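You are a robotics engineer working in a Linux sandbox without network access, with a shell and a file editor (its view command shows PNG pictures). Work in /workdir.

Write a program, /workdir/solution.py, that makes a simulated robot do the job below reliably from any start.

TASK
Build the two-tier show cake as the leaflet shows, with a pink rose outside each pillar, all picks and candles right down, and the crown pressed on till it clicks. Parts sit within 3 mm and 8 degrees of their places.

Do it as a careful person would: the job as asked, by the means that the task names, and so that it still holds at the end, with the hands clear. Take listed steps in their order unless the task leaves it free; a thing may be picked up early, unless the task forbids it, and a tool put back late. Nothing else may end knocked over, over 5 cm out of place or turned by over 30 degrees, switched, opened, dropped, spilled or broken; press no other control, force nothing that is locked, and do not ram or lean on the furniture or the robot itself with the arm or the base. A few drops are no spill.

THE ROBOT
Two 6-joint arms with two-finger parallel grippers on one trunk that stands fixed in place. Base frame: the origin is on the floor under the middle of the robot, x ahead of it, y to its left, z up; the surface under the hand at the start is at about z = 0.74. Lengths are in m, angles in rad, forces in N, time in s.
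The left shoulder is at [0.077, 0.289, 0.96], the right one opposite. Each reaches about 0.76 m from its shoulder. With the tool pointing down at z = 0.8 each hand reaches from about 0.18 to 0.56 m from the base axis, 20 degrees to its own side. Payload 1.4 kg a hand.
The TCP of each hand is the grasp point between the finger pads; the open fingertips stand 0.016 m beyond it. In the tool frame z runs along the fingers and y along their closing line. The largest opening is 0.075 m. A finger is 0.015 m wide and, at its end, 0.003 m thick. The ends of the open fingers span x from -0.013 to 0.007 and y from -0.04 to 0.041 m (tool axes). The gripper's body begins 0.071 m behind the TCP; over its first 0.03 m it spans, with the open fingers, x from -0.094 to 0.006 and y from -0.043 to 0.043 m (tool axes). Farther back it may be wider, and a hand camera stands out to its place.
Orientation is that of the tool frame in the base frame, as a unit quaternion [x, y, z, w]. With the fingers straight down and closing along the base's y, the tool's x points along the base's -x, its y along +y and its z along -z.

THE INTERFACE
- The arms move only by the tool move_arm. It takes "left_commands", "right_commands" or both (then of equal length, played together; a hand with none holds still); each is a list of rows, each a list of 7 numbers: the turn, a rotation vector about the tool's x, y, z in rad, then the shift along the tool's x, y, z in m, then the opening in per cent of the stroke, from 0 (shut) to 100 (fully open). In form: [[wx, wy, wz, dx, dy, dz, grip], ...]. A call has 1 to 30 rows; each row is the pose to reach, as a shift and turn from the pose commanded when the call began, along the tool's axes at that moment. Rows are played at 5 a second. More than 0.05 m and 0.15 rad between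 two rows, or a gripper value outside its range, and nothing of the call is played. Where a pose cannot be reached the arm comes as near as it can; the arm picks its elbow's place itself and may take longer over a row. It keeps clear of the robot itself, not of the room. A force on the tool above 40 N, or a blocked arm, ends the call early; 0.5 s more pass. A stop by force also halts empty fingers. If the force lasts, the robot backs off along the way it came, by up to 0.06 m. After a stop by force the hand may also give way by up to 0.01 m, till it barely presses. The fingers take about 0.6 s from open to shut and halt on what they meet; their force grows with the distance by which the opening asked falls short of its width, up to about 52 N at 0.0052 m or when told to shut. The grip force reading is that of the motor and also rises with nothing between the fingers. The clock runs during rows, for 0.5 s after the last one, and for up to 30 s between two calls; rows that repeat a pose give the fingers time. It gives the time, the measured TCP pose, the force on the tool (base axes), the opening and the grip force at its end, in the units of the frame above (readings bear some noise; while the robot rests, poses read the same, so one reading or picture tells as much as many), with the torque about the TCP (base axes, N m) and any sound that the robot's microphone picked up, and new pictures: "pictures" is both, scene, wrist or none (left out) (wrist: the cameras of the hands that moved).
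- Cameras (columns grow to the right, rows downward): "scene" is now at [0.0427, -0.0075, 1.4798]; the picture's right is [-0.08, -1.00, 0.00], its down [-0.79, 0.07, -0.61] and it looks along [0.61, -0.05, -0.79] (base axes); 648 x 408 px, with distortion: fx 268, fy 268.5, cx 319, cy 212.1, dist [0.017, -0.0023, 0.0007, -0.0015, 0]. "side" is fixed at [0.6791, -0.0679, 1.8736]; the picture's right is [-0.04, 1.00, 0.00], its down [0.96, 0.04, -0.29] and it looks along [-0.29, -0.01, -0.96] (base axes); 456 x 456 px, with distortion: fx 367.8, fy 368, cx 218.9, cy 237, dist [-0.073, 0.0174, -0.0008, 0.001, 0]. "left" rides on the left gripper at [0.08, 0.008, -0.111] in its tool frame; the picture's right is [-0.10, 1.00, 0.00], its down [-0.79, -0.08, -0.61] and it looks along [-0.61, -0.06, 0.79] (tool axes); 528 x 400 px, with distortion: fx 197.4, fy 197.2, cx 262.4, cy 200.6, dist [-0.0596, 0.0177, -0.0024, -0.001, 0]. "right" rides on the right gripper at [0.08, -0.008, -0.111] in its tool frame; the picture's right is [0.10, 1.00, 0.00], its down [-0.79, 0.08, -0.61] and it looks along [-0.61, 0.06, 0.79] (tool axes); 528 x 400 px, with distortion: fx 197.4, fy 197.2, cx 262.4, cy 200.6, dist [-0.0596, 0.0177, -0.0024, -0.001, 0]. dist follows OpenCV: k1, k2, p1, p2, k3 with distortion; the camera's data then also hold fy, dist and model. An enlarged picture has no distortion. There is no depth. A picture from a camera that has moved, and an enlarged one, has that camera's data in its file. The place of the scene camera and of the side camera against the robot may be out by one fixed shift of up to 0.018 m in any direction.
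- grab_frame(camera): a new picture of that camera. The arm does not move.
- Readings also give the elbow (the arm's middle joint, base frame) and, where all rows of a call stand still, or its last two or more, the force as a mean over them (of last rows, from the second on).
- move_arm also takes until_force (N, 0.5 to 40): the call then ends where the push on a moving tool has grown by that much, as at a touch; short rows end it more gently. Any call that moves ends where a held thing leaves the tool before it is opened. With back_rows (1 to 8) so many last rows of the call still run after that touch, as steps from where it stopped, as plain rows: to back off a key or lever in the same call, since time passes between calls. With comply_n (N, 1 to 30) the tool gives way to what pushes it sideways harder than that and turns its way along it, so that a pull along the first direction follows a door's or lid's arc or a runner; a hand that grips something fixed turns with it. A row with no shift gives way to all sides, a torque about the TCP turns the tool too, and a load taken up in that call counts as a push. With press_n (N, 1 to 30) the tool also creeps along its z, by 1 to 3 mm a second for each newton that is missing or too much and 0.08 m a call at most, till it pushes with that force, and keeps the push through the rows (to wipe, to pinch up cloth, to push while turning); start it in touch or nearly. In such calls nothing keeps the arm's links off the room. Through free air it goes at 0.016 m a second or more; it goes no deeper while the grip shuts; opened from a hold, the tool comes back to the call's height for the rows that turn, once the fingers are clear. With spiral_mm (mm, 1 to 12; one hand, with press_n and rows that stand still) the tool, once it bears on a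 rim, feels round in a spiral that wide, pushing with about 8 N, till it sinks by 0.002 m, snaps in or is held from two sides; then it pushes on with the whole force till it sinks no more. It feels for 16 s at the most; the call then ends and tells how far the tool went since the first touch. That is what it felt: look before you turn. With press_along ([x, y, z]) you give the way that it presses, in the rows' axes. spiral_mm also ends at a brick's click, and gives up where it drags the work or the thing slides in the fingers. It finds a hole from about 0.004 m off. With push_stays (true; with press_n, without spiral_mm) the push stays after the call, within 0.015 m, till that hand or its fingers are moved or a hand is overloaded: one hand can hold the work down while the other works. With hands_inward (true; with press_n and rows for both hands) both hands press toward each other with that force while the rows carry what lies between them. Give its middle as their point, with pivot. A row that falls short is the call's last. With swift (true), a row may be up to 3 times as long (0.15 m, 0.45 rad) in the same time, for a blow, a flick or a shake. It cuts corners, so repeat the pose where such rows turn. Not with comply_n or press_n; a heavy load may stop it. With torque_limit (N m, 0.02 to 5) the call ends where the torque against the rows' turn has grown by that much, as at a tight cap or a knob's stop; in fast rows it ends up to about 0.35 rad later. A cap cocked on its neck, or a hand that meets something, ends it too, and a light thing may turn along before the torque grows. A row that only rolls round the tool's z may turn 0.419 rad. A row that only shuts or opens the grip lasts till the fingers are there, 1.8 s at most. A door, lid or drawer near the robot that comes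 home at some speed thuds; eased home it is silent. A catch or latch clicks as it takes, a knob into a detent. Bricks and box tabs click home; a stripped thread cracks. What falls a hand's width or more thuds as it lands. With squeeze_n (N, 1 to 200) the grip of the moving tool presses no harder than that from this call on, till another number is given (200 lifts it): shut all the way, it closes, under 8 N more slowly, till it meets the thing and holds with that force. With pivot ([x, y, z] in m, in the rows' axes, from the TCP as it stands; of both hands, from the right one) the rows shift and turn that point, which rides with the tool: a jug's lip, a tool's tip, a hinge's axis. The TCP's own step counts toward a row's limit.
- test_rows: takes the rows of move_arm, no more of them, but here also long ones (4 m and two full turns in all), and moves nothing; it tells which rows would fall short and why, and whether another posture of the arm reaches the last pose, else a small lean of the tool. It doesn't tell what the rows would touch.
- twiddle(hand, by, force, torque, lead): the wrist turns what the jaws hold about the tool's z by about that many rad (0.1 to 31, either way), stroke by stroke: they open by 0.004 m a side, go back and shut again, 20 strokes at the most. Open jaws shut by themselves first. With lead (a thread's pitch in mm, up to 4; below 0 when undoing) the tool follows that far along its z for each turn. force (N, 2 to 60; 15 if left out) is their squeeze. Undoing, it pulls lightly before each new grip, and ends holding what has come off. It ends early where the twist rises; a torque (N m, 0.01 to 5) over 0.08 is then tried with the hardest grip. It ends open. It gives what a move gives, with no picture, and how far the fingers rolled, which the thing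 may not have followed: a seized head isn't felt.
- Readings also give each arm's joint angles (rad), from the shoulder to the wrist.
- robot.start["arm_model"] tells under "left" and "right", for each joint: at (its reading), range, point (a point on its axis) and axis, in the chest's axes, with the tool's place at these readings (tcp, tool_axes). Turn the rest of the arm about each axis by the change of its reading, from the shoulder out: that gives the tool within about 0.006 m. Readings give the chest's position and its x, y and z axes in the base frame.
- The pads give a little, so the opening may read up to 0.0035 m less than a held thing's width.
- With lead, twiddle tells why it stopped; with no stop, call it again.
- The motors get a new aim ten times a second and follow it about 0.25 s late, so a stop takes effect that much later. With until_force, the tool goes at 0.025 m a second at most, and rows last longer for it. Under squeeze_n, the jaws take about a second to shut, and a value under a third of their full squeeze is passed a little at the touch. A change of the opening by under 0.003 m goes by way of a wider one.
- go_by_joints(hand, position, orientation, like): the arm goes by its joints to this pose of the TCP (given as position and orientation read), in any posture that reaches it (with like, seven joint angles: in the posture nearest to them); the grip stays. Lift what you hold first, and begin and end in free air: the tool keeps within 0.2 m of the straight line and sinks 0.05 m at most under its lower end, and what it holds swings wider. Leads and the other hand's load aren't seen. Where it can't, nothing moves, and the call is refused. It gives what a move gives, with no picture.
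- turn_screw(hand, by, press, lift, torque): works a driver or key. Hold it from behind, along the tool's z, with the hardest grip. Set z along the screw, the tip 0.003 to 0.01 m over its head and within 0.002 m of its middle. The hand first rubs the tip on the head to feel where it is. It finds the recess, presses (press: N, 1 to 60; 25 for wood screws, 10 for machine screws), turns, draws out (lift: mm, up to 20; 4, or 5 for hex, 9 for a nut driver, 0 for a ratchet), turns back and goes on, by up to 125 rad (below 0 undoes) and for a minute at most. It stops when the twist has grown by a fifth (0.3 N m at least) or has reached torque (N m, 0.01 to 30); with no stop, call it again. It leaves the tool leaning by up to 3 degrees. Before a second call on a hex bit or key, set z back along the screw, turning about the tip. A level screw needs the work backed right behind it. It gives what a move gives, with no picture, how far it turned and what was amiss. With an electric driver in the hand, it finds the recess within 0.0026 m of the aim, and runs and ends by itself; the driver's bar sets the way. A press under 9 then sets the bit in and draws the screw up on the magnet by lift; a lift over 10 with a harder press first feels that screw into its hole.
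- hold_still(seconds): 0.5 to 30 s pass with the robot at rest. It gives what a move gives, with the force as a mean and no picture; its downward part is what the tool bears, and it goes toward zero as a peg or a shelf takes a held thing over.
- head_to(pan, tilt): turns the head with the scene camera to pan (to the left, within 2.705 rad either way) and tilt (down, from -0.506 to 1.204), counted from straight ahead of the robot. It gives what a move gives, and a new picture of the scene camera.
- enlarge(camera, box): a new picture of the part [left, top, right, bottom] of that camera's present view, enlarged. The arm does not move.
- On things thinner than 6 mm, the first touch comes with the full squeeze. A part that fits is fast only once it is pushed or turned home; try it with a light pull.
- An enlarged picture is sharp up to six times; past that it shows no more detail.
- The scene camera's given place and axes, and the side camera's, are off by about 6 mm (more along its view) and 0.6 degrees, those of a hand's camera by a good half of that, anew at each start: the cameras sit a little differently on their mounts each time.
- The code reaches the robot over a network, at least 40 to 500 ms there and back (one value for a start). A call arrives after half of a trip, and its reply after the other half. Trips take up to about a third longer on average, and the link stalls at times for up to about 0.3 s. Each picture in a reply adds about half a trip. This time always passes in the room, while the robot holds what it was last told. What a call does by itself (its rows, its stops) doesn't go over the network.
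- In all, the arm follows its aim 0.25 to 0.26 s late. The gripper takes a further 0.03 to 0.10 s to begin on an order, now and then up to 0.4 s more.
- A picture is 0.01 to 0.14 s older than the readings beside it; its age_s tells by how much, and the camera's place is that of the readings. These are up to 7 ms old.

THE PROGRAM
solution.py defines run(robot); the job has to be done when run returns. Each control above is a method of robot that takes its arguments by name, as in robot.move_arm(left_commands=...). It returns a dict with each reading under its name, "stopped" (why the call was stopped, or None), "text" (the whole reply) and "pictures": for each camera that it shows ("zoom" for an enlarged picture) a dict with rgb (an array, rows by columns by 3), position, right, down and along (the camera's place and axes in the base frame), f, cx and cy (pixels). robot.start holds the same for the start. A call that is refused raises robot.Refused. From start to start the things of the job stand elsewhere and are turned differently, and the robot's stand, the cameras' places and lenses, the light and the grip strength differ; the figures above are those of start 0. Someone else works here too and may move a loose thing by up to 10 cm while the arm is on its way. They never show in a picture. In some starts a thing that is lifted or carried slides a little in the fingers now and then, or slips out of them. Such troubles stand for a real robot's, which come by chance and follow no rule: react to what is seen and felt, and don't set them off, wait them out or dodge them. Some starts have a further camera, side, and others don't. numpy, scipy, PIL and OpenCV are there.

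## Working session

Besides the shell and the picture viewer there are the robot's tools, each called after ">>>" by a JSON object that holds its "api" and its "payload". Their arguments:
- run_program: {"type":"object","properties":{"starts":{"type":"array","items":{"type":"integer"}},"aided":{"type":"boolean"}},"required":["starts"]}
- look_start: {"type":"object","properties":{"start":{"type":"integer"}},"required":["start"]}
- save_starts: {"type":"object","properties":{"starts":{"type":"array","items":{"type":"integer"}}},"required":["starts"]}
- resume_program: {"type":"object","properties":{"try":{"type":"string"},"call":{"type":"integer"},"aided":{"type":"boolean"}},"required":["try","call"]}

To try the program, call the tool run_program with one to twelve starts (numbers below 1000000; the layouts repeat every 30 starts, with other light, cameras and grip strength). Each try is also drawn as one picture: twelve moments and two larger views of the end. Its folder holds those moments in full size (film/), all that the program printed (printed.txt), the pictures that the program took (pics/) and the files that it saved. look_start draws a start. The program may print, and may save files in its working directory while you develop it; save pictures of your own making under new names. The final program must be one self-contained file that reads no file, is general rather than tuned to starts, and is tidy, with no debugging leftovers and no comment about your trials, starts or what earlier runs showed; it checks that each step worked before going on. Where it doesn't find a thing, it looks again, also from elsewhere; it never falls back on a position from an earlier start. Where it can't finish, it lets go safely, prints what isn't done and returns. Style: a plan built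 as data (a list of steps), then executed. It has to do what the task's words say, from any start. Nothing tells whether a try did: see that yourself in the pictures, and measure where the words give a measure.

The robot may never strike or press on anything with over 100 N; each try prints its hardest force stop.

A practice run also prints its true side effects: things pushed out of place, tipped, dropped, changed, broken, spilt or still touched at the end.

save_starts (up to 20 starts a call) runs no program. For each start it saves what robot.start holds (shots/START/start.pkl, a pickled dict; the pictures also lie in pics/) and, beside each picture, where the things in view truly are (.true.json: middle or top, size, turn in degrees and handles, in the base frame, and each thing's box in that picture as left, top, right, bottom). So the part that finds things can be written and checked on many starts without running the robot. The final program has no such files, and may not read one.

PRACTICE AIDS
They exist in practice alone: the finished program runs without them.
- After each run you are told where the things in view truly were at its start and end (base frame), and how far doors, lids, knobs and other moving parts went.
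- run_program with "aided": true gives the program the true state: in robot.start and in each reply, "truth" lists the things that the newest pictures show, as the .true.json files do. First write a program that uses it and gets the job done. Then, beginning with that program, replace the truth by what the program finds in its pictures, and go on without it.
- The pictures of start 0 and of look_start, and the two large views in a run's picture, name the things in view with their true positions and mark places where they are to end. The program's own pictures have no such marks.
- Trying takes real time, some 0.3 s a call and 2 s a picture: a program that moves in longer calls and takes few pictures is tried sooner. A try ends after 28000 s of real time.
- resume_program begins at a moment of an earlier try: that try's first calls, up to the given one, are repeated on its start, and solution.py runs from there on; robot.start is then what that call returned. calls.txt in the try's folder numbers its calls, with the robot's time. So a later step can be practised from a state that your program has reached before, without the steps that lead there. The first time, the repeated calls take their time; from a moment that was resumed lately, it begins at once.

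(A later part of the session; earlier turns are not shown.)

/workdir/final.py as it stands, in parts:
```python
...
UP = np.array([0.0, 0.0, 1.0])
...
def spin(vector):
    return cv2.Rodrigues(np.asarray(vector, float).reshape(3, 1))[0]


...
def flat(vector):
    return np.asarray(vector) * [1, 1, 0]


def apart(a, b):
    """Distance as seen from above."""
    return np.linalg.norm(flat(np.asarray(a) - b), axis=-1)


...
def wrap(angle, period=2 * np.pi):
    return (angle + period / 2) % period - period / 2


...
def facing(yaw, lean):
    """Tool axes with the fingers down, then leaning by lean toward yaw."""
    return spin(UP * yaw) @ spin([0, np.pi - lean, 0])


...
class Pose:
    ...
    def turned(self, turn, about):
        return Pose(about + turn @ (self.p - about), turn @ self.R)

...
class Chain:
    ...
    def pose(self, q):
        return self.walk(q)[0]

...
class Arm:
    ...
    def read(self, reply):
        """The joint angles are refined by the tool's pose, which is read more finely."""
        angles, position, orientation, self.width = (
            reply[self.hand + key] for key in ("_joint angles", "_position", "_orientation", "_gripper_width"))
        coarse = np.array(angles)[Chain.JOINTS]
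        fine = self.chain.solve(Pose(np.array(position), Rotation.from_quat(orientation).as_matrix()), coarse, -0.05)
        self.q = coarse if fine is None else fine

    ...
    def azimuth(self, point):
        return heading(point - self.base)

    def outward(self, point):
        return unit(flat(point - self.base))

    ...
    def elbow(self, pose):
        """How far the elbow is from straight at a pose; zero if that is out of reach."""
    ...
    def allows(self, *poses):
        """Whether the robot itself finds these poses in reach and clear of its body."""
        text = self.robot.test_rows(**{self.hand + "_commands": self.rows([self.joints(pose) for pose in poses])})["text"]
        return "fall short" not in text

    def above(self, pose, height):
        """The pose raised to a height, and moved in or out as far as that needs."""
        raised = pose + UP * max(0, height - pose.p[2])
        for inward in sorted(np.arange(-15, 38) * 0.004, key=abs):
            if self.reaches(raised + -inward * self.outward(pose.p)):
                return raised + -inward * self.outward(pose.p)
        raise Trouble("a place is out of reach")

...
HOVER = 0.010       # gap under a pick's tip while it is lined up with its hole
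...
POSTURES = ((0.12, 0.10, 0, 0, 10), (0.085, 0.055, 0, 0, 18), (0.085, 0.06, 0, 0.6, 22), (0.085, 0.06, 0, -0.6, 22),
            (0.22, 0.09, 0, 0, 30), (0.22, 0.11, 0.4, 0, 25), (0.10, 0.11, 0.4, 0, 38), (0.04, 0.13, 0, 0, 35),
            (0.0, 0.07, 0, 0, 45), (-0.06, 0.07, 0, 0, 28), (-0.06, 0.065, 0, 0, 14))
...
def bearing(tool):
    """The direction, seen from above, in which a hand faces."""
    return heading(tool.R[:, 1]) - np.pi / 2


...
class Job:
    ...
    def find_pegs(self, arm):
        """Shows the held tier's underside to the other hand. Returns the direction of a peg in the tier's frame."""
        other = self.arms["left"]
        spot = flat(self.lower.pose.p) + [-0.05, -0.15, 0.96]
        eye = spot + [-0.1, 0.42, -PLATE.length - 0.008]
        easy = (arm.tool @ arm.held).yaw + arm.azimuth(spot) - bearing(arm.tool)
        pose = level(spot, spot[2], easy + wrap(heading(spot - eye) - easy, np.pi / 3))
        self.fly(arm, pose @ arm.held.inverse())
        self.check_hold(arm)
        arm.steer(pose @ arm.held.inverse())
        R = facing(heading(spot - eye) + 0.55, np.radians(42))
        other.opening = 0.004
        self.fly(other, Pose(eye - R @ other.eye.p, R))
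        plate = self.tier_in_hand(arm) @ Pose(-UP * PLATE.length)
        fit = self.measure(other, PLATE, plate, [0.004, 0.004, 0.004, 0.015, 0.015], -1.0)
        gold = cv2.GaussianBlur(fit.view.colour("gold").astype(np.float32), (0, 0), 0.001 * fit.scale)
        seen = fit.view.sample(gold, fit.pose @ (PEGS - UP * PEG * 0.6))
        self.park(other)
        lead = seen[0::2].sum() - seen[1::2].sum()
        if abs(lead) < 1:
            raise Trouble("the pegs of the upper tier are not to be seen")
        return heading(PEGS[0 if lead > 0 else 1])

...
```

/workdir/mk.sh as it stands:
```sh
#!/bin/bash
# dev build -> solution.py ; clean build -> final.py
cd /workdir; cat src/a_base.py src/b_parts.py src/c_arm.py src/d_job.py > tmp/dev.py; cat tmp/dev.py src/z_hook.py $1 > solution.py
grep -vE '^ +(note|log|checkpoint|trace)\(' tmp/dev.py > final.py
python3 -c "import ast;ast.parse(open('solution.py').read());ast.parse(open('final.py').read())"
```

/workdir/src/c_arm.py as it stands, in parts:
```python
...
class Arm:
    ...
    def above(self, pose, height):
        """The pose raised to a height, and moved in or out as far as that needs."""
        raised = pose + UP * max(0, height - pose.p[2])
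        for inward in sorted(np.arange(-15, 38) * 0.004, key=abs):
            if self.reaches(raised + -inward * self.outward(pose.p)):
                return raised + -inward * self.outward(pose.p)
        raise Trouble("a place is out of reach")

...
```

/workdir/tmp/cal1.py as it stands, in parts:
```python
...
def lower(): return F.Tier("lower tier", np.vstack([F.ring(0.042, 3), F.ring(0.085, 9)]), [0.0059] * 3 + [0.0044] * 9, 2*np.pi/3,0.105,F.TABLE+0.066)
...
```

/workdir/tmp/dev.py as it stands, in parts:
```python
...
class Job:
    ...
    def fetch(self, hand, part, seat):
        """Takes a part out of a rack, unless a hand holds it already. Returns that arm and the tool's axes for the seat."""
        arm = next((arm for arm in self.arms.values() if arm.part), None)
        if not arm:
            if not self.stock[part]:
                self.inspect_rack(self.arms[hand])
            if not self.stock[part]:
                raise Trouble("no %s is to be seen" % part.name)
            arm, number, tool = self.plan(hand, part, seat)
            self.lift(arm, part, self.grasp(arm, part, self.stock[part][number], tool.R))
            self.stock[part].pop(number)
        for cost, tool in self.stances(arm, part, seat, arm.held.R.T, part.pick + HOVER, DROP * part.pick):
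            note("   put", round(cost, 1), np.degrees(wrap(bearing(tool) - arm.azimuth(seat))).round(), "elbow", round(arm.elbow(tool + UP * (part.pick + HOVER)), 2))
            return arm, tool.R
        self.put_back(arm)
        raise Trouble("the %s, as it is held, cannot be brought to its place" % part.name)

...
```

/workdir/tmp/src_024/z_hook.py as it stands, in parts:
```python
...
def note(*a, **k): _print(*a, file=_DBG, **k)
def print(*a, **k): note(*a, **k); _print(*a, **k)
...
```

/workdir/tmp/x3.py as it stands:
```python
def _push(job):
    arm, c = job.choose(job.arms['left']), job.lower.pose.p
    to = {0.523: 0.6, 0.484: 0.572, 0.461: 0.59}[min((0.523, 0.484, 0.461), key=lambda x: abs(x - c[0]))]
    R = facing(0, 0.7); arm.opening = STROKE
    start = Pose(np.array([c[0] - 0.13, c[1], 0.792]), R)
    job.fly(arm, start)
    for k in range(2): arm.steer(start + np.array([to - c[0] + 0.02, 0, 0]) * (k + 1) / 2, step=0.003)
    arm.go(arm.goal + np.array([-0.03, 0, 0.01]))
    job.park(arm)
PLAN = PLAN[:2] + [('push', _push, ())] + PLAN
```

>>> {"api": "run_program", "payload": {"starts": [23,18,29], "aided": true}}

```text
start 23: the program ran to its end; ended at 678 s after 302 calls; force stops 0; side effects: none; picture: runs/030_start23/film.png
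truly, at the start (base frame, m): lower cake tier middle [0.523, 0.002, 0.773], turned -87.0 degrees; pink sugar rose middle [0.369, 0.336, 0.774], turned -93.0 degrees; yellow sugar rose middle [0.366, 0.278, 0.774], turned -93.0 degrees; yellow sugar rose middle [0.363, 0.22, 0.774], turned -93.0 degrees; pink sugar rose middle [0.427, 0.333, 0.774], turned -93.0 degrees; yellow sugar rose middle [0.424, 0.275, 0.774], turned -93.0 degrees; yellow sugar rose middle [0.421, 0.217, 0.774], turned -93.0 degrees; pink sugar rose middle [0.485, 0.33, 0.774], turned -93.0 degrees; yellow sugar rose middle [0.482, 0.272, 0.774], turned -93.0 degrees; yellow sugar rose middle [0.479, 0.214, 0.774], turned -93.0 degrees; cake pillar middle [0.543, 0.327, 0.785], turned -93.0 degrees; cake pillar middle [0.54, 0.269, 0.785], turned -93.0 degrees; cake pillar middle [0.537, 0.211, 0.785], turned -93.0 degrees; upper cake tier middle [0.541, -0.314, 0.804], turned -105.0 degrees; blue cake candle middle [0.405, -0.21, 0.778], turned -105.0 degrees; blue cake candle middle [0.393, -0.252, 0.778], turned -105.0 degrees
truly, at the end (base frame, m): lower cake tier middle [0.592, -0.002, 0.773], turned -89.0 degrees; pink sugar rose middle [0.369, 0.336, 0.774], turned -93.0 degrees; yellow sugar rose middle [0.366, 0.278, 0.774], turned -93.0 degrees; yellow sugar rose middle [0.363, 0.22, 0.774], turned -93.0 degrees; pink sugar rose middle [0.427, 0.333, 0.774], turned -93.0 degrees; yellow sugar rose middle [0.424, 0.275, 0.774], turned -93.0 degrees; yellow sugar rose middle [0.421, 0.217, 0.774], turned -93.0 degrees; pink sugar rose middle [0.485, 0.33, 0.774], turned -93.0 degrees; yellow sugar rose middle [0.482, 0.272, 0.774], turned -93.0 degrees; yellow sugar rose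 middle [0.479, 0.214, 0.774], turned -93.0 degrees; cake pillar middle [0.543, 0.327, 0.785], turned -93.0 degrees; cake pillar middle [0.54, 0.269, 0.785], turned -93.0 degrees; cake pillar middle [0.537, 0.211, 0.785], turned -93.0 degrees; upper cake tier middle [0.541, -0.314, 0.804], turned -105.0 degrees; blue cake candle middle [0.405, -0.21, 0.778], turned -105.0 degrees; blue cake candle middle [0.393, -0.252, 0.778], turned -105.0 degrees
Trouble: a place is out of reach
   @ 88 Trouble [('calibrate_arm', 1011), ('sight_holes', 990), ('above', 682)]
Trouble: a place is out of reach
   @ 118 Trouble [('calibrate_arm', 1011), ('sight_holes', 990), ('above', 682)]
Trouble: a place is out of reach
   @ 148 Trouble [('calibrate_arm', 1011), ('sight_holes', 990), ('above', 682)]
Trouble: a place is out of reach
   @ 178 Trouble [('calibrate_arm', 1011), ('sight_holes', 990), ('above', 682)]
Trouble: a place is out of reach
   @ 208 Trouble [('calibrate_arm', 1011), ('sight_holes', 990), ('above', 682)]
Trouble: a place is out of reach
   @ 238 Trouble [('calibrate_arm', 1011), ('sight_holes', 990), ('above', 682)]
Trouble: a place is out of reach
   @ 268 Trouble [('calibrate_arm', 1011), ('sight_holes', 990), ('above', 682)]
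Trouble: a place is out of reach
   @ 298 Trouble [('calibrate_arm', 1011), ('sight_holes', 990), ('above', 682)]
Not done: calibrate the arms; set the pillars; set the pink roses; set the yellow roses; set the upper tier on the pillars; set the candles; press the crown on; check the candles and the crown; take the hands away
cpu 73 calls 302 t 677.6

start 18: the program ran to its end; ended at 1290 s after 783 calls; force stops 0; side effects: none; picture: runs/030_start18/film.png
truly, at the start (base frame, m): lower cake tier middle [0.484, -0.009, 0.773], turned -85.0 degrees; pink sugar rose middle [0.373, 0.308, 0.774], turned -90.0 degrees; yellow sugar rose middle [0.373, 0.25, 0.774], turned -90.0 degrees; yellow sugar rose middle [0.373, 0.192, 0.774], turned -90.0 degrees; pink sugar rose middle [0.431, 0.308, 0.774], turned -90.0 degrees; yellow sugar rose middle [0.431, 0.25, 0.774], turned -90.0 degrees; yellow sugar rose middle [0.431, 0.192, 0.774], turned -90.0 degrees; pink sugar rose middle [0.489, 0.308, 0.774], turned -90.0 degrees; yellow sugar rose middle [0.489, 0.25, 0.774], turned -90.0 degrees; yellow sugar rose middle [0.489, 0.192, 0.774], turned -90.0 degrees; cake pillar middle [0.547, 0.308, 0.785], turned -90.0 degrees; cake pillar middle [0.547, 0.25, 0.785], turned -90.0 degrees; cake pillar middle [0.547, 0.192, 0.785], turned -90.0 degrees; upper cake tier middle [0.503, -0.314, 0.804], turned -94.0 degrees; blue cake candle middle [0.349, -0.238, 0.778], turned -94.0 degrees; blue cake candle middle [0.346, -0.282, 0.778], turned -94.0 degrees
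truly, at the end (base frame, m): lower cake tier middle [0.568, -0.014, 0.773], turned -88.0 degrees; pink sugar rose middle [0.523, 0.058, 0.804], turned -118.0 degrees; yellow sugar rose middle [0.487, 0.012, 0.804], turned -114.0 degrees; yellow sugar rose middle [0.635, -0.066, 0.804], turned -116.0 degrees; pink sugar rose middle [0.528, -0.089, 0.804], turned -72.0 degrees; yellow sugar rose middle [0.489, -0.046, 0.804], turned -101.0 degrees; yellow sugar rose middle [0.586, -0.098, 0.804], turned -121.0 degrees; pink sugar rose middle [0.653, -0.012, 0.804], turned -89.0 degrees; yellow sugar rose middle [0.58, 0.07, 0.804], turned -87.0 degrees; yellow sugar rose middle [0.632, 0.042, 0.804], turned -110.0 degrees; cake pillar middle [0.546, 0.022, 0.815], turned -92.0 degrees; cake pillar middle [0.549, -0.051, 0.815], turned -99.0 degrees; cake pillar middle [0.61, -0.013, 0.815], turned -57.0 degrees; upper cake tier middle [0.569, -0.014, 0.9], turned -88.0 degrees; blue cake candle middle [0.603, 0.007, 0.91], turned -70.0 degrees; blue cake candle middle [0.536, -0.035, 0.91], turned -68.0 degrees
The cake is built.
cpu 198 calls 783 t 1289.8

start 29: the program ran to its end; ended at 649 s after 303 calls; force stops 0; side effects: none; picture: runs/030_start29/film.png
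truly, at the start (base frame, m): lower cake tier middle [0.461, -0.006, 0.773], turned -80.0 degrees; pink sugar rose middle [0.37, 0.323, 0.774], turned -89.0 degrees; yellow sugar rose middle [0.371, 0.265, 0.774], turned -89.0 degrees; yellow sugar rose middle [0.372, 0.207, 0.774], turned -89.0 degrees; pink sugar rose middle [0.428, 0.324, 0.774], turned -89.0 degrees; yellow sugar rose middle [0.429, 0.266, 0.774], turned -89.0 degrees; yellow sugar rose middle [0.43, 0.208, 0.774], turned -89.0 degrees; pink sugar rose middle [0.486, 0.325, 0.774], turned -89.0 degrees; yellow sugar rose middle [0.487, 0.267, 0.774], turned -89.0 degrees; yellow sugar rose middle [0.488, 0.209, 0.774], turned -89.0 degrees; cake pillar middle [0.544, 0.326, 0.785], turned -89.0 degrees; cake pillar middle [0.545, 0.268, 0.785], turned -89.0 degrees; cake pillar middle [0.546, 0.21, 0.785], turned -89.0 degrees; upper cake tier middle [0.548, -0.361, 0.804], turned -107.0 degrees; blue cake candle middle [0.415, -0.252, 0.778], turned -107.0 degrees; blue cake candle middle [0.402, -0.294, 0.778], turned -107.0 degrees
truly, at the end (base frame, m): lower cake tier middle [0.582, -0.011, 0.773], turned -75.0 degrees; pink sugar rose middle [0.37, 0.323, 0.774], turned -89.0 degrees; yellow sugar rose middle [0.371, 0.265, 0.774], turned -89.0 degrees; yellow sugar rose middle [0.372, 0.207, 0.774], turned -89.0 degrees; pink sugar rose middle [0.428, 0.324, 0.774], turned -89.0 degrees; yellow sugar rose middle [0.429, 0.266, 0.774], turned -89.0 degrees; yellow sugar rose middle [0.43, 0.208, 0.774], turned -89.0 degrees; pink sugar rose middle [0.486, 0.325, 0.774], turned -89.0 degrees; yellow sugar rose middle [0.487, 0.267, 0.774], turned -89.0 degrees; yellow sugar rose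 middle [0.488, 0.209, 0.774], turned -89.0 degrees; cake pillar middle [0.544, 0.326, 0.785], turned -89.0 degrees; cake pillar middle [0.545, 0.268, 0.785], turned -89.0 degrees; cake pillar middle [0.546, 0.21, 0.785], turned -89.0 degrees; upper cake tier middle [0.548, -0.361, 0.804], turned -107.0 degrees; blue cake candle middle [0.415, -0.252, 0.778], turned -107.0 degrees; blue cake candle middle [0.402, -0.294, 0.778], turned -107.0 degrees
Trouble: a place is out of reach
   @ 89 Trouble [('calibrate_arm', 1011), ('sight_holes', 990), ('above', 682)]
Trouble: a place is out of reach
   @ 119 Trouble [('calibrate_arm', 1011), ('sight_holes', 990), ('above', 682)]
Trouble: a place is out of reach
   @ 149 Trouble [('calibrate_arm', 1011), ('sight_holes', 990), ('above', 682)]
Trouble: a place is out of reach
   @ 179 Trouble [('calibrate_arm', 1011), ('sight_holes', 990), ('above', 682)]
Trouble: a place is out of reach
   @ 209 Trouble [('calibrate_arm', 1011), ('sight_holes', 990), ('above', 682)]
Trouble: a place is out of reach
   @ 239 Trouble [('calibrate_arm', 1011), ('sight_holes', 990), ('above', 682)]
Trouble: a place is out of reach
   @ 269 Trouble [('calibrate_arm', 1011), ('sight_holes', 990), ('above', 682)]
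Trouble: a place is out of reach
   @ 299 Trouble [('calibrate_arm', 1011), ('sight_holes', 990), ('above', 682)]
Not done: calibrate the arms; set the pillars; set the pink roses; set the yellow roses; set the upper tier on the pillars; set the candles; press the crown on; check the candles and the crown; take the hands away
cpu 71 calls 303 t 649.2
```

```bash
cd /workdir; sed -i 's/np.arange(-15, 38) \* 0.004/np.arange(-15, 70) * 0.004/' src/c_arm.py; ./mk.sh tmp/x3.py; grep -E 'top|BLOCKED|room' runs/030_start18/dbg.txt | cut -c1-100 | tr '\n' ';'; python3 tmp/v.py 030_start18 'check_top' 2 500
```

```text
   room 24.6 drop 0.0;   room 24.8 drop 0.0;   room 24.5 drop 0.0;   room -5.1 drop 16.8;   room 3.8 drop 0.0;   room 2.5 drop 0.0;   room 2.3 drop 0.0;   room 2.5 drop 0.0;   room 5.4 drop 0.0;   room 1.8 drop 0.0;   room 2.5 drop 0.0;   room 2.7 drop 0.0;   depth -0.6 [ 3.7 -0.2] then -0.3   BLOCKED;   room 5.6 drop 0.0;   depth 0.3 [5.1 0.5] then 0.9   BLOCKED;   room 7.9 drop 0.0;   depth 0.4 [ 2.7 -0.3] then 0.9   BLOCKED;   depth -1.3 [ 0.8 -0.6] then -0.0   BLOCKED;   depth -1.7 [ 1.8 -0.3] then 1.5   BLOCKED;   depth -1.3 [1.3 1. ] then 2.8   BLOCKED;   BLOCKED;   room 10.9 drop 0.0;   room 12.6 drop 0.0;   room 12.7 drop 0.0;   room 12.6 drop 0.0;   top 0.67 [-0.5 -0.8 -0.5] [ 0.7 -0.2 -0.7] 0.1;2
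```

>>> {"api": "run_program", "payload": {"starts": [23,29], "aided": true}}

```text
start 23: the program ran to its end; ended at 330 s after 148 calls; force stops 0; side effects: none; picture: runs/031_start23/film.png
truly, at the start (base frame, m): lower cake tier middle [0.523, 0.002, 0.773], turned -87.0 degrees; pink sugar rose middle [0.369, 0.336, 0.774], turned -93.0 degrees; yellow sugar rose middle [0.366, 0.278, 0.774], turned -93.0 degrees; yellow sugar rose middle [0.363, 0.22, 0.774], turned -93.0 degrees; pink sugar rose middle [0.427, 0.333, 0.774], turned -93.0 degrees; yellow sugar rose middle [0.424, 0.275, 0.774], turned -93.0 degrees; yellow sugar rose middle [0.421, 0.217, 0.774], turned -93.0 degrees; pink sugar rose middle [0.485, 0.33, 0.774], turned -93.0 degrees; yellow sugar rose middle [0.482, 0.272, 0.774], turned -93.0 degrees; yellow sugar rose middle [0.479, 0.214, 0.774], turned -93.0 degrees; cake pillar middle [0.543, 0.327, 0.785], turned -93.0 degrees; cake pillar middle [0.54, 0.269, 0.785], turned -93.0 degrees; cake pillar middle [0.537, 0.211, 0.785], turned -93.0 degrees; upper cake tier middle [0.541, -0.314, 0.804], turned -105.0 degrees; blue cake candle middle [0.405, -0.21, 0.778], turned -105.0 degrees; blue cake candle middle [0.393, -0.252, 0.778], turned -105.0 degrees
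truly, at the end (base frame, m): lower cake tier middle [0.435, 0.0, 0.773], turned -88.0 degrees; pink sugar rose middle [0.369, 0.336, 0.774], turned -93.0 degrees; yellow sugar rose middle [0.366, 0.278, 0.774], turned -93.0 degrees; yellow sugar rose middle [0.363, 0.22, 0.774], turned -93.0 degrees; pink sugar rose middle [0.427, 0.333, 0.774], turned -93.0 degrees; yellow sugar rose middle [0.424, 0.275, 0.774], turned -93.0 degrees; yellow sugar rose middle [0.421, 0.217, 0.774], turned -93.0 degrees; pink sugar rose middle [0.485, 0.33, 0.774], turned -93.0 degrees; yellow sugar rose middle [0.482, 0.272, 0.774], turned -93.0 degrees; yellow sugar rose middle [0.479, 0.214, 0.774], turned -93.0 degrees; cake pillar middle [0.543, 0.327, 0.785], turned -93.0 degrees; cake pillar middle [0.54, 0.269, 0.785], turned -93.0 degrees; cake pillar middle [0.537, 0.211, 0.785], turned -93.0 degrees; upper cake tier middle [0.541, -0.314, 0.804], turned -105.0 degrees; blue cake candle middle [0.405, -0.21, 0.778], turned -105.0 degrees; blue cake candle middle [0.393, -0.252, 0.778], turned -105.0 degrees
Trouble: a place is out of reach
   @ 67 Stopped [('fly', 920), ('travel', 747), ('play', 704)]
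Trouble: a place is out of reach
   @ 78 Stopped [('fly', 920), ('travel', 747), ('play', 704)]
Trouble: a place is out of reach
   @ 89 Stopped [('fly', 920), ('travel', 747), ('play', 704)]
Trouble: a place is out of reach
   @ 100 Stopped [('fly', 920), ('travel', 747), ('play', 704)]
Trouble: a place is out of reach
   @ 111 Stopped [('fly', 920), ('travel', 747), ('play', 704)]
Trouble: a place is out of reach
   @ 122 Stopped [('fly', 920), ('travel', 747), ('play', 704)]
Trouble: a place is out of reach
   @ 133 Stopped [('fly', 920), ('travel', 747), ('play', 704)]
Trouble: a place is out of reach
   @ 144 Stopped [('fly', 920), ('travel', 747), ('play', 704)]
Not done: push; look over the table; calibrate the arms; set the pillars; set the pink roses; set the yellow roses; set the upper tier on the pillars; set the candles; press the crown on; check the candles and the crown; take the hands away
cpu 21 calls 148 t 329.9

start 29: the program ran to its end; ended at 1394 s after 727 calls; force stops 0; side effects: none; picture: runs/031_start29/film.png
truly, at the start (base frame, m): lower cake tier middle [0.461, -0.006, 0.773], turned -80.0 degrees; pink sugar rose middle [0.37, 0.323, 0.774], turned -89.0 degrees; yellow sugar rose middle [0.371, 0.265, 0.774], turned -89.0 degrees; yellow sugar rose middle [0.372, 0.207, 0.774], turned -89.0 degrees; pink sugar rose middle [0.428, 0.324, 0.774], turned -89.0 degrees; yellow sugar rose middle [0.429, 0.266, 0.774], turned -89.0 degrees; yellow sugar rose middle [0.43, 0.208, 0.774], turned -89.0 degrees; pink sugar rose middle [0.486, 0.325, 0.774], turned -89.0 degrees; yellow sugar rose middle [0.487, 0.267, 0.774], turned -89.0 degrees; yellow sugar rose middle [0.488, 0.209, 0.774], turned -89.0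 degrees; cake pillar middle [0.544, 0.326, 0.785], turned -89.0 degrees; cake pillar middle [0.545, 0.268, 0.785], turned -89.0 degrees; cake pillar middle [0.546, 0.21, 0.785], turned -89.0 degrees; upper cake tier middle [0.548, -0.361, 0.804], turned -107.0 degrees; blue cake candle middle [0.415, -0.252, 0.778], turned -107.0 degrees; blue cake candle middle [0.402, -0.294, 0.778], turned -107.0 degrees
truly, at the end (base frame, m): lower cake tier middle [0.576, -0.009, 0.773], turned -75.0 degrees; pink sugar rose middle [0.515, 0.05, 0.804], turned -121.0 degrees; yellow sugar rose middle [0.491, -0.003, 0.804], turned -116.0 degrees; yellow sugar rose middle [0.652, -0.045, 0.804], turned -109.0 degrees; pink sugar rose middle [0.555, -0.092, 0.804], turned -81.0 degrees; yellow sugar rose middle [0.568, 0.075, 0.804], turned -88.0 degrees; yellow sugar rose middle [0.612, -0.085, 0.804], turned -110.0 degrees; pink sugar rose middle [0.657, 0.014, 0.804], turned -83.0 degrees; yellow sugar rose middle [0.507, -0.059, 0.804], turned -103.0 degrees; yellow sugar rose middle [0.624, 0.061, 0.804], turned -99.0 degrees; cake pillar middle [0.565, -0.05, 0.815], turned -100.0 degrees; cake pillar middle [0.617, 0.002, 0.815], turned -104.0 degrees; cake pillar middle [0.546, 0.021, 0.815], turned -90.0 degrees; upper cake tier middle [0.577, -0.008, 0.9], turned -75.0 degrees; blue cake candle middle [0.604, 0.02, 0.91], turned -84.0 degrees; blue cake candle middle [0.549, -0.036, 0.91], turned -79.0 degrees
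The cake is built.
cpu 146 calls 727 t 1393.9
```

View /workdir/tmp/a.png

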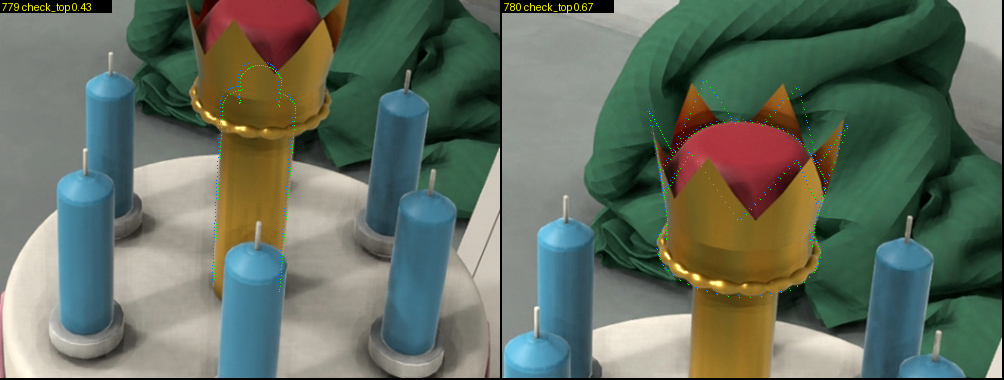

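```bash
cd /workdir; head -14 runs/031_start23/dbg.txt | cut -c1-330; echo; grep -A12 -B3 DRAW runs/031_start29/dbg.txt | cut -c1-150; grep -E 'calibrated|joined' runs/031_start29/dbg.txt | tail -4 | cut -c1-220; awk '/^candle 1 /,/^candle [2-5] /' runs/030_start18/dbg.txt | cut -c1-130 | head -40
```

```text
== look over the table 0 0
found lower tier [0.53   0.0156 0.806 ] 0.055910834633215625 None
found upper tier [ 0.5526 -0.3036  0.802 ] 1.3163933829213144 None
== calibrate the arms 6 11.6
left calibrated 2 False [12.8 12.7] [ 0. -1.  0.  0.  0.  0.] [1.2 2.  2.5 0.3 0.  0.  0. ] [ 0.5131 -0.0247  0.806 ] 0.3319834395788362
found lower tier [0.4414 0.0126 0.806 ] 0.029852969014808686 (np.float64(0.08863607299265158), np.float64(-0.02605786561840695))
left calibrated 11 True [0.6 0.7 0.6 0.8 1.  1.4 1.3 0.5 1.1 0.9 0.5] [-0.4 -0.8 -0.1  0.7 -0.1  1.9] [1.1 2.  2.6 0.3 2.  6.8 0.2] [0.4367 0.0049 0.806 ] 0.031301665352932384
found lower tier [0.442  0.0126 0.806 ] 0.030180593271737798 (np.float64(0.0006529187777467473), np.float64(0.0003276242569292265))
right calibrated 11 True [0.3 0.7 0.6 0.6 0.8 1.  0.8 0.3 0.9 0.5 0.6] [ 0.3 -1.  -0.1 -0.8  0.7  2.1] [1.1 2.  2.6 0.3 0.  3.3 0.5] [0.4381 0.0059 0.806 ] 0.03036007909675074
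found lower tier [0.442  0.0126 0.806 ] 0.030186210119655405 (np.float64(1.868888843425606e-05), np.float64(5.616847917444545e-06))
joined [0.4374 0.0059 0.806 ] 0.03211568417861453 [-0.0039 -0.0067  0.    ] 0.002086000997695514 1.4 [-0.5 -0.8 -0.1  0.7 -0.1  1.9] [2.5 7.4 0.2]
joined [0.4381 0.0059 0.806 ] 0.03207976387110284 [-0.0039 -0.0067  0.    ] 0.002086000997695514 1.0 [ 0.4 -1.  -0.1 -0.8  0.7  2.1] [0.5 2.6 0.4]
== push 66 154.8
   !! 67 162.8 None ["left hand out of reach, approached as far as the arm can: row 27 (row 27: the arm would meet the robot's body; short by 0.009 m and 0.0 rad)"]

   depth 9.0 [-1.2 -0.4] full 27.7 off [2.3 0.9]
   seated False 0.6 [ 1.8  0.3 -2.1] 1.3
   seated True 0.81 [ 0.  -0.4 -0.3] 0.3
DRAW [-0.02   0.001 -0.   ] left
   above 0.75 [0.5561 0.0197 0.7787] [-0.8 -0.8 -0.2]
   at 0.77 [ 0.  -0.5 -0.4] z 778.3 err [ -1.5  -0.6 -25.1]
   at 0.81 [-0.2 -0.4 -0.3] z 778.0 err [ 0.1 -0.4  0.4]
   width 0.0213
found lower tier [ 0.5787 -0.0079  0.806 ] 0.26829071605812116 (np.float64(0.012158293480861665), np.float64(0.010991492816539772))
pillar 0 t 371.5 172
   plan left 4.0 [ 44. -20.]
   above 0.88 [0.5451 0.2686 0.7483] [ 0.9 -2.5  0.3]
   at 0.88 [-0.2 -0.4  0.1] z 748.4 err [ -1.   -1.4 -20.7]
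   at 0.75 [ 0.4 -0.2  0.4] z 748.8 err [ 0.7 -0.6 -0.2]
   width 0.0207
   put 0.2 -10.0 elbow 0.59
left calibrated 11 True [0.6 0.5 0.4 0.9 1.  1.3 1.  0.6 0.8 0.5 0.4] [-0.5 -1.1  0.1  2.2  0.7  1.9] [ 1.2  2.1  2.6  0.3  7.5 -6.2 -0.9] [ 0.5835 -0.0136  0.806 ] 0.2525761710177184
right calibrated 11 True [0.2 0.3 0.7 0.6 0.7 0.9 0.4 0.4 0.6 0.4 0.4] [ 0.4 -1.3 -0.2 -1.8  1.1 -0.1] [ 1.2  2.1  2.6  0.3 -4.6 -1.   0.1] [ 0.5866 -0.0108  0.806 ] 0.24624722061260737
joined [ 0.5859 -0.0095  0.806 ] 0.25535376425865913 [-0.0009 -0.0011  0.    ] 0.011752677680599843 1.3 [-0.6 -1.1  0.1  2.2  0.7  1.8] [ 9.  -3.7 -1.1]
joined [ 0.5859 -0.0095  0.806 ] 0.2541494637446535 [-0.0009 -0.0011  0.    ] 0.011752677680599843 0.9 [ 0.8 -1.3 -0.2 -1.8  1.1 -0.2] [-3.1 -3.8  0.1]
candle 1 t 1090.5 670
   plan right 1.5 [40. 20.]
   above 0.87 [ 0.3976 -0.287   0.7492] [-0.4  1.5  1.2]
   at 0.9 [0.2 0.2 0.4] z 749.5 err [  0.9   0.7 -19.8]
   at 0.89 [-0.2 -0.7  0.3] z 749.8 err [-0.6 -0.5  0.3]
   width 0.011
   put 0.0 0.0 elbow 0.79
   tier [0, 1, 5] 3 [-2.1  2.7 -0.7] 0.83 0.8985
   tier [0, 1, 5] 3 [ 0.3 -0.1  0.5] 0.67 0.899
   room 12.6 drop 0.0
   held 0.59 moved [ 0.7  0.1 -0.1] [-0.1 -0.2] * tilt 0.3 err [ -0.3   0.7 -10.3]
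   held 0.6 moved [ 0.9  0.1 -0.2] [-0.1 -0.2] * tilt 0.3 err [ -1.1  -0.1 -10. ]
   held 0.62 moved [ 0.8  0.2 -0.1] [ 0.  -0.1] * tilt 0.1 err [-0.2 -0.3 -6.2]
   depth 6.1 [-0.1  0.2] full 18.5 off [ 1.1 -0. ]
   seated False 0.75 [0.7 0.3 0.6] 0.2
   seated True 0.72 [ 1.1 -0.3 -0.5] 0.5
candle 5 t 1134.3 698
```

```bash
cd /workdir; python3 - <<'PY'
def sub(path, old, new, n=1):
    s=open(path).read(); assert s.count(old)==n, (path, old, s.count(old)); open(path,'w').write(s.replace(old,new))
A,B,C,D=['src/%s.py'%k for k in ('a_base','b_parts','c_arm','d_job')]
sub(D,"        spot = flat(self.lower.pose.p) + [-0.05, -0.15, 0.96]\n","        spot = np.array([0.45, -0.15, 0.96])       # in easy reach of both hands\n")
sub(D,'''            note("   put", round(cost, 1), np.degrees(wrap(bearing(tool) - arm.azimuth(seat))).round(), "elbow", round(arm.elbow(tool + UP * (part.pick + HOVER)), 2))
            return arm, tool.R
''','''            note("   put", round(cost, 1), np.degrees(wrap(bearing(tool) - arm.azimuth(seat))).round(), "elbow", round(arm.elbow(tool + UP * (part.pick + HOVER)), 2))
            if arm.allows(tool + UP * (part.pick + HOVER), tool):
                return arm, tool.R
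''')
PY
cat > tmp/x4.py <<'PY'
def _probe(job):
    for c in ((0.36, 0), (0.38, 0.05), (0.38, -0.05), (0.40, 0), (0.45, 0.09), (0.45, -0.09)):
        c = np.array([*c, 0.806])
        for arm in job.arms.values():
            out = ''
            for back, up, aside, yaw, lean in POSTURES:
                place = c - back * arm.outward(c) + UP * up
                tool = Pose(place, facing(arm.azimuth(place) + yaw, np.radians(lean))).turned(spin(UP * aside * arm.side), arm.base)
                try: p = arm.above(tool, 0); out += ' %s%.0f' % ('' if arm.allows(p) else 'NO', apart(p.p, arm.base) * 100)
                except Trouble: out += ' X'
            print(c[:2], arm.hand, out)
PLAN = PLAN[:1] + [('probe', _probe, ())]
PY
./mk.sh tmp/x4.py
```

```text
(no output)
```

>>> {"api": "run_program", "payload": {"starts": [3], "aided": true}}

```text
start 3: the program ran to its end; ended at 40 s after 138 calls; force stops 0; side effects: none; picture: runs/032_start3/film.png
truly, at the start (base frame, m): lower cake tier middle [0.486, -0.01, 0.773], turned -85.0 degrees; pink sugar rose middle [0.356, 0.316, 0.774], turned -81.0 degrees; yellow sugar rose middle [0.366, 0.259, 0.774], turned -81.0 degrees; yellow sugar rose middle [0.375, 0.202, 0.774], turned -81.0 degrees; pink sugar rose middle [0.413, 0.326, 0.774], turned -81.0 degrees; yellow sugar rose middle [0.423, 0.269, 0.774], turned -81.0 degrees; yellow sugar rose middle [0.432, 0.211, 0.774], turned -81.0 degrees; pink sugar rose middle [0.47, 0.335, 0.774], turned -81.0 degrees; yellow sugar rose middle [0.48, 0.278, 0.774], turned -81.0 degrees; yellow sugar rose middle [0.489, 0.221, 0.774], turned -81.0 degrees; cake pillar middle [0.528, 0.345, 0.785], turned -81.0 degrees; cake pillar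 middle [0.537, 0.288, 0.785], turned -81.0 degrees; cake pillar middle [0.547, 0.23, 0.785], turned -81.0 degrees; upper cake tier middle [0.514, -0.287, 0.804], turned -77.0 degrees; blue cake candle middle [0.344, -0.258, 0.778], turned -77.0 degrees; blue cake candle middle [0.354, -0.301, 0.778], turned -77.0 degrees
truly, at the end (base frame, m): lower cake tier middle [0.486, -0.01, 0.773], turned -85.0 degrees; pink sugar rose middle [0.356, 0.316, 0.774], turned -81.0 degrees; yellow sugar rose middle [0.366, 0.259, 0.774], turned -81.0 degrees; yellow sugar rose middle [0.375, 0.202, 0.774], turned -81.0 degrees; pink sugar rose middle [0.413, 0.326, 0.774], turned -81.0 degrees; yellow sugar rose middle [0.423, 0.269, 0.774], turned -81.0 degrees; yellow sugar rose middle [0.432, 0.211, 0.774], turned -81.0 degrees; pink sugar rose middle [0.47, 0.335, 0.774], turned -81.0 degrees; yellow sugar rose middle [0.48, 0.278, 0.774], turned -81.0 degrees; yellow sugar rose middle [0.489, 0.221, 0.774], turned -81.0 degrees; cake pillar middle [0.528, 0.345, 0.785], turned -81.0 degrees; cake pillar middle [0.537, 0.288, 0.785], turned -81.0 degrees; cake pillar middle [0.547, 0.23, 0.785], turned -81.0 degrees; upper cake tier middle [0.514, -0.287, 0.804], turned -77.0 degrees; blue cake candle middle [0.344, -0.258, 0.778], turned -77.0 degrees; blue cake candle middle [0.354, -0.301, 0.778], turned -77.0 degrees
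[0.36 0.  ] left  30 34 34 34 NO20 20 32 38 42 48 48
[0.36 0.  ] right  30 34 34 34 NO20 20 32 38 42 48 48
[0.38 0.05] left  29 32 32 32 NO19 NO19 31 37 41 47 47
[0.38 0.05] right  35 39 39 39 NO25 25 37 43 47 53 51
[ 0.38 -0.05] left  35 39 39 39 NO25 25 37 43 47 53 51
[ 0.38 -0.05] right  29 32 32 32 NO19 NO19 31 37 41 47 47
[0.4 0. ] left  33 37 37 37 NO23 23 35 41 45 51 51
[0.4 0. ] right  33 37 37 37 NO23 23 35 41 45 51 51
[0.45 0.09] left  32 36 36 36 NO22 22 34 40 44 50 50
[0.45 0.09] right  43 47 47 47 33 33 45 51 55 58 51
[ 0.45 -0.09] left  43 47 47 47 33 33 45 51 55 58 51
[ 0.45 -0.09] right  32 36 36 36 NO22 22 34 40 44 50 50
The cake is built.
cpu 4 calls 138 t 10.1
```

```bash
cd /workdir; ls; cat mk.sh; wc -l src/*.py; cat src/a_base.py
```

```text
dev
final.py
mk.sh
old3
pics
res.sh
runs
shots
solution.py
src
start0
tmp
#!/bin/bash
# dev build -> solution.py ; clean build -> final.py
cd /workdir; cat src/a_base.py src/b_parts.py src/c_arm.py src/d_job.py > tmp/dev.py; cat tmp/dev.py src/z_hook.py $1 > solution.py
grep -vE '^ +(note|log|checkpoint|trace)\(' tmp/dev.py > final.py
python3 -c "import ast;ast.parse(open('solution.py').read());ast.parse(open('final.py').read())"
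  243 src/a_base.py
  327 src/b_parts.py
  263 src/c_arm.py
  842 src/d_job.py
   85 src/z_hook.py
 1760 total
"""Builds the two-tier show cake: pillars, roses, upper tier, candles and crown.

Each arm is first calibrated on the holes of the lower tier. Every part is then
found with the hand's camera, measured again in the fingers over its place,
lowered and checked where it sits. Lengths are in metres, profiles in millimetres.
"""
from dataclasses import dataclass, field, replace

import cv2
import numpy as np
from scipy.optimize import least_squares
from scipy.spatial.transform import Rotation

UP = np.array([0.0, 0.0, 1.0])
TABLE = 0.74
RACK_FLOOR = TABLE + 0.008
FLOORS = (RACK_FLOOR + 0.018, RACK_FLOOR, TABLE)    # the block on a rack, the rack's board and the table


class Trouble(Exception):
    """A step did not work."""


# ---------------------------------------------------------------- geometry

def spin(vector):
    return cv2.Rodrigues(np.asarray(vector, float).reshape(3, 1))[0]


def unspin(matrix):
    return Rotation.from_matrix(matrix).as_rotvec()


def unit(vector):
    return np.asarray(vector, float) / np.linalg.norm(vector)


def flat(vector):
    return np.asarray(vector) * [1, 1, 0]


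def apart(a, b):
    """Distance as seen from above."""
    return np.linalg.norm(flat(np.asarray(a) - b), axis=-1)


def heading(vector):
    return np.arctan2(vector[1], vector[0])


def wrap(angle, period=2 * np.pi):
    return (angle + period / 2) % period - period / 2


def ring(radius, count):
    angles = np.arange(count) * 2 * np.pi / count
    return radius * np.c_[np.cos(angles), np.sin(angles), 0 * angles]


def facing(yaw, lean):
    """Tool axes with the fingers down, then leaning by lean toward yaw."""
    return spin(UP * yaw) @ spin([0, np.pi - lean, 0])


def swing(start, end):
    """The shortest turn from one direction to another."""
    axis = np.cross(start, end)
    return spin(axis / (np.linalg.norm(axis) + 1e-12) * np.arctan2(np.linalg.norm(axis), start @ end))


@dataclass(frozen=True)
class Pose:
    p: np.ndarray
    R: np.ndarray = field(default_factory=lambda: np.eye(3))

    def __matmul__(self, other):
        if isinstance(other, Pose):
            return Pose(self.p + self.R @ other.p, self.R @ other.R)
        return self.p + np.asarray(other) @ self.R.T

    def __add__(self, shift):
        return Pose(self.p + shift, self.R)

    def inverse(self):
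        return Pose(-self.p @ self.R, self.R.T)

    def turned(self, turn, about):
        return Pose(about + turn @ (self.p - about), turn @ self.R)

    @property
    def axis(self):
        return self.R[:, 2]

    @property
    def tilt(self):
        return np.arccos(np.clip(self.R[2, 2], -1, 1))

    @property
    def yaw(self):
        return heading(self.R[:, 0])


def level(place, z, yaw):
    return Pose(flat(place) + UP * z, spin(UP * yaw))


class Chain:
    """An arm's six joints as the motors read them."""

    JOINTS = [0, 1, 3, 4, 5, 6]

    def __init__(self, start, hand):
        model, chest = start["arm_model"][hand], np.array(start["chest position"])
        self.rest, self.limits, points, axes = (
            np.array(model[key], float)[self.JOINTS] for key in ("at", "range", "point", "axis"))
        self.points = points + chest
        self.axes = axes / np.linalg.norm(axes, axis=1)[:, None]
        self.tool = Pose(model["tcp"] + chest, Rotation.from_matrix(np.array(model["tool_axes"]).T).as_matrix())
        upper, fore = np.cross(self.axes[2], np.diff(self.points[1:4], axis=0))
        self.straight = self.limits[2, 0] = self.rest[2] - np.arccos(unit(upper) @ unit(fore))      # of the elbow

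    def walk(self, q):
        turn, shift, axes, points = np.eye(3), np.zeros(3), [], []
        for axis, point, angle in zip(self.axes, self.points, q - self.rest):
            axes.append(turn @ axis)
            points.append(turn @ point + shift)
            step = spin(axis * angle)
            shift, turn = shift + turn @ (point - step @ point), turn @ step
        return Pose(shift, turn) @ self.tool, np.array(axes), np.array(points)

    def pose(self, q):
        return self.walk(q)[0]

    def solve(self, goal, q, margin=0.02):
        """Joint angles near q that reach the goal, or None."""
        scale = np.array([1, 1, 1, 0.2, 0.2, 0.2])
        for _ in range(40):
            here, axes, points = self.walk(q)
            error = scale * np.r_[goal.p - here.p, unspin(goal.R @ here.R.T)]
            if np.linalg.norm(error) < 1e-5:
                return q
            J = scale[:, None] * np.vstack([np.cross(axes, here.p - points).T, axes.T])
            step = np.linalg.solve(J.T @ J + 1e-5 * np.eye(6), J.T @ error)
            step *= min(1, 0.4 / np.abs(step).max())
            q = np.clip(q + step, self.limits[:, 0] + margin, self.limits[:, 1] - margin)
        return None

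    def sway(self, q):
        """How far the true angles lie from those read, for one unit of each of the arm's flaws.

        These are six offsets, the give of four joints under the arm's weight and a shift of the tool.
        """
        tool, axes, at = self.walk(q)
        mass = np.array([0, 1.0, 0.9, 0.4, 0.4, 0.8])
        middle = np.array([at[0], (at[1] + at[2]) / 2, (at[2] + at[3]) / 2, at[4], at[5], tool @ [-0.044, 0, -0.09]])
        load = [axes[j] @ np.cross(mass[j:] @ (middle[j:] - at[j]), -9.81 * UP) for j in range(6)]
        J = np.vstack([np.cross(axes, tool.p - at).T, 0.2 * axes.T])
        return np.hstack([np.eye(6), np.diag(load)[:, 1:5], np.linalg.solve(J.T @ J + 1e-6 * np.eye(6), J[:3].T)])


# ---------------------------------------------------------------- pictures

HUES = {"pink": (318, 358, 0.3), "red": (335, 365, 0.6), "yellow": (41, 64, 0.5), "gold": (25, 60, 0.5),
        "blue": (182, 215, 0.35), "wood": (12, 38, 0.25)}


@dataclass(frozen=True)
class View:
    """A picture free of distortion, the camera's pose and the colour that white has in it."""
    rgb: np.ndarray
    f: float
    centre: np.ndarray
    camera: Pose
    white: np.ndarray

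    @staticmethod
    def of(picture, white=np.ones(3)):
        axes = Rotation.from_matrix(np.array([picture[key] for key in ("right", "down", "along")]).T).as_matrix()
        return View(picture["rgb"], picture["f"], np.array([picture["cx"], picture["cy"]]),
                    Pose(np.array(picture["position"], float), axes), white)

    def project(self, points):
        local = (np.asarray(points) - self.camera.p) @ self.camera.R
        return local[..., :2] / np.maximum(local[..., 2:], 1e-3) * self.f + self.centre

    def on_level(self, pixels, z):
        plane = (np.asarray(pixels, float) - self.centre) / self.f
        rays = np.concatenate([plane, np.ones(plane.shape[:-1] + (1,))], -1) @ self.camera.R.T
        return self.camera.p + rays * (z - self.camera.p[2]) / np.minimum(rays[..., 2:], -1e-3)

    def scale(self, point):
        """Pixels to the metre at a point."""
        return self.f / max((point - self.camera.p) @ self.camera.axis, 0.02)

    def shows(self, points, border=0):
        pixels = self.project(points)
        return ((pixels >= border) & (pixels < np.array(self.rgb.shape[1::-1]) - border)).all(-1)

    def sample(self, image, points):
        pixels = self.project(points).reshape(1, -1, 2).astype(np.float32)
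        return cv2.remap(image, pixels, None, cv2.INTER_LINEAR)[0]

    def box(self, points, pad):
        pixels, size = self.project(points).reshape(-1, 2), np.array(self.rgb.shape[1::-1])
        low = np.clip(pixels.min(0) - pad, 0, size - 40)
        return [int(edge) for edge in (*low, *np.clip(pixels.max(0) + pad, low + 40, size))]

    def discs(self, pose, centres, radii):
        """Middles and areas, in the picture, of discs in the xy plane of a pose."""
        corners = self.project(pose @ (centres[:, None] + radii[:, None, None] * ring(1, 12)))
        after = np.roll(corners, -1, 1)
        cross = corners[..., 0] * after[..., 1] - corners[..., 1] * after[..., 0]
        area = cross.sum(1) + 1e-9
        return ((corners + after) * cross[..., None]).sum(1) / (3 * area[:, None]), np.abs(area) / 1.91

    def colour(self, name):
        """Mask of the pixels of a colour."""
        balanced = cv2.GaussianBlur(self.rgb.astype(np.float32), (0, 0), 1.0) / self.white.astype(np.float32)
        hue, saturation, value = cv2.split(cv2.cvtColor(balanced + 2, cv2.COLOR_RGB2HSV))
        if name == "white":
            return ((saturation < 0.25) & (value > 55)).astype(np.uint8)
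        low, high, least = HUES[name]
        return (((hue - low) % 360 < high - low) & (saturation > least) & (value > 14)).astype(np.uint8)

    def dark_spots(self):
        """Column, row and area of each dark ellipse on a light ground."""
        grey = cv2.GaussianBlur(self.rgb.astype(np.float32).mean(2), (0, 0), 0.6)
        ground = cv2.morphologyEx(cv2.GaussianBlur(grey, (0, 0), 1), cv2.MORPH_CLOSE, np.ones((61, 61), np.uint8))
        spots = []
        for pixels in blobs((grey < 0.68 * ground) & (ground > 50), least=8):
            ellipse = 4 * np.pi * np.sqrt(np.linalg.det(np.cov(pixels.T) + np.eye(2) / 12))
            if abs(len(pixels) / ellipse - 1) < 0.03 + 1 / len(pixels):
                spots.append([*pixels.mean(0), len(pixels)])
        return np.array(spots).reshape(-1, 3)


def blobs(mask, least):
    """The pixels of each patch of a mask that has at least so many."""
    count, labels, stats, _ = cv2.connectedComponentsWithStats(mask.astype(np.uint8))
    for label in range(1, count):
        x, y, width, height, area = stats[label]
        if area >= least:
            yield np.argwhere(labels[y:y + height, x:x + width] == label)[:, ::-1] + [x, y]
```

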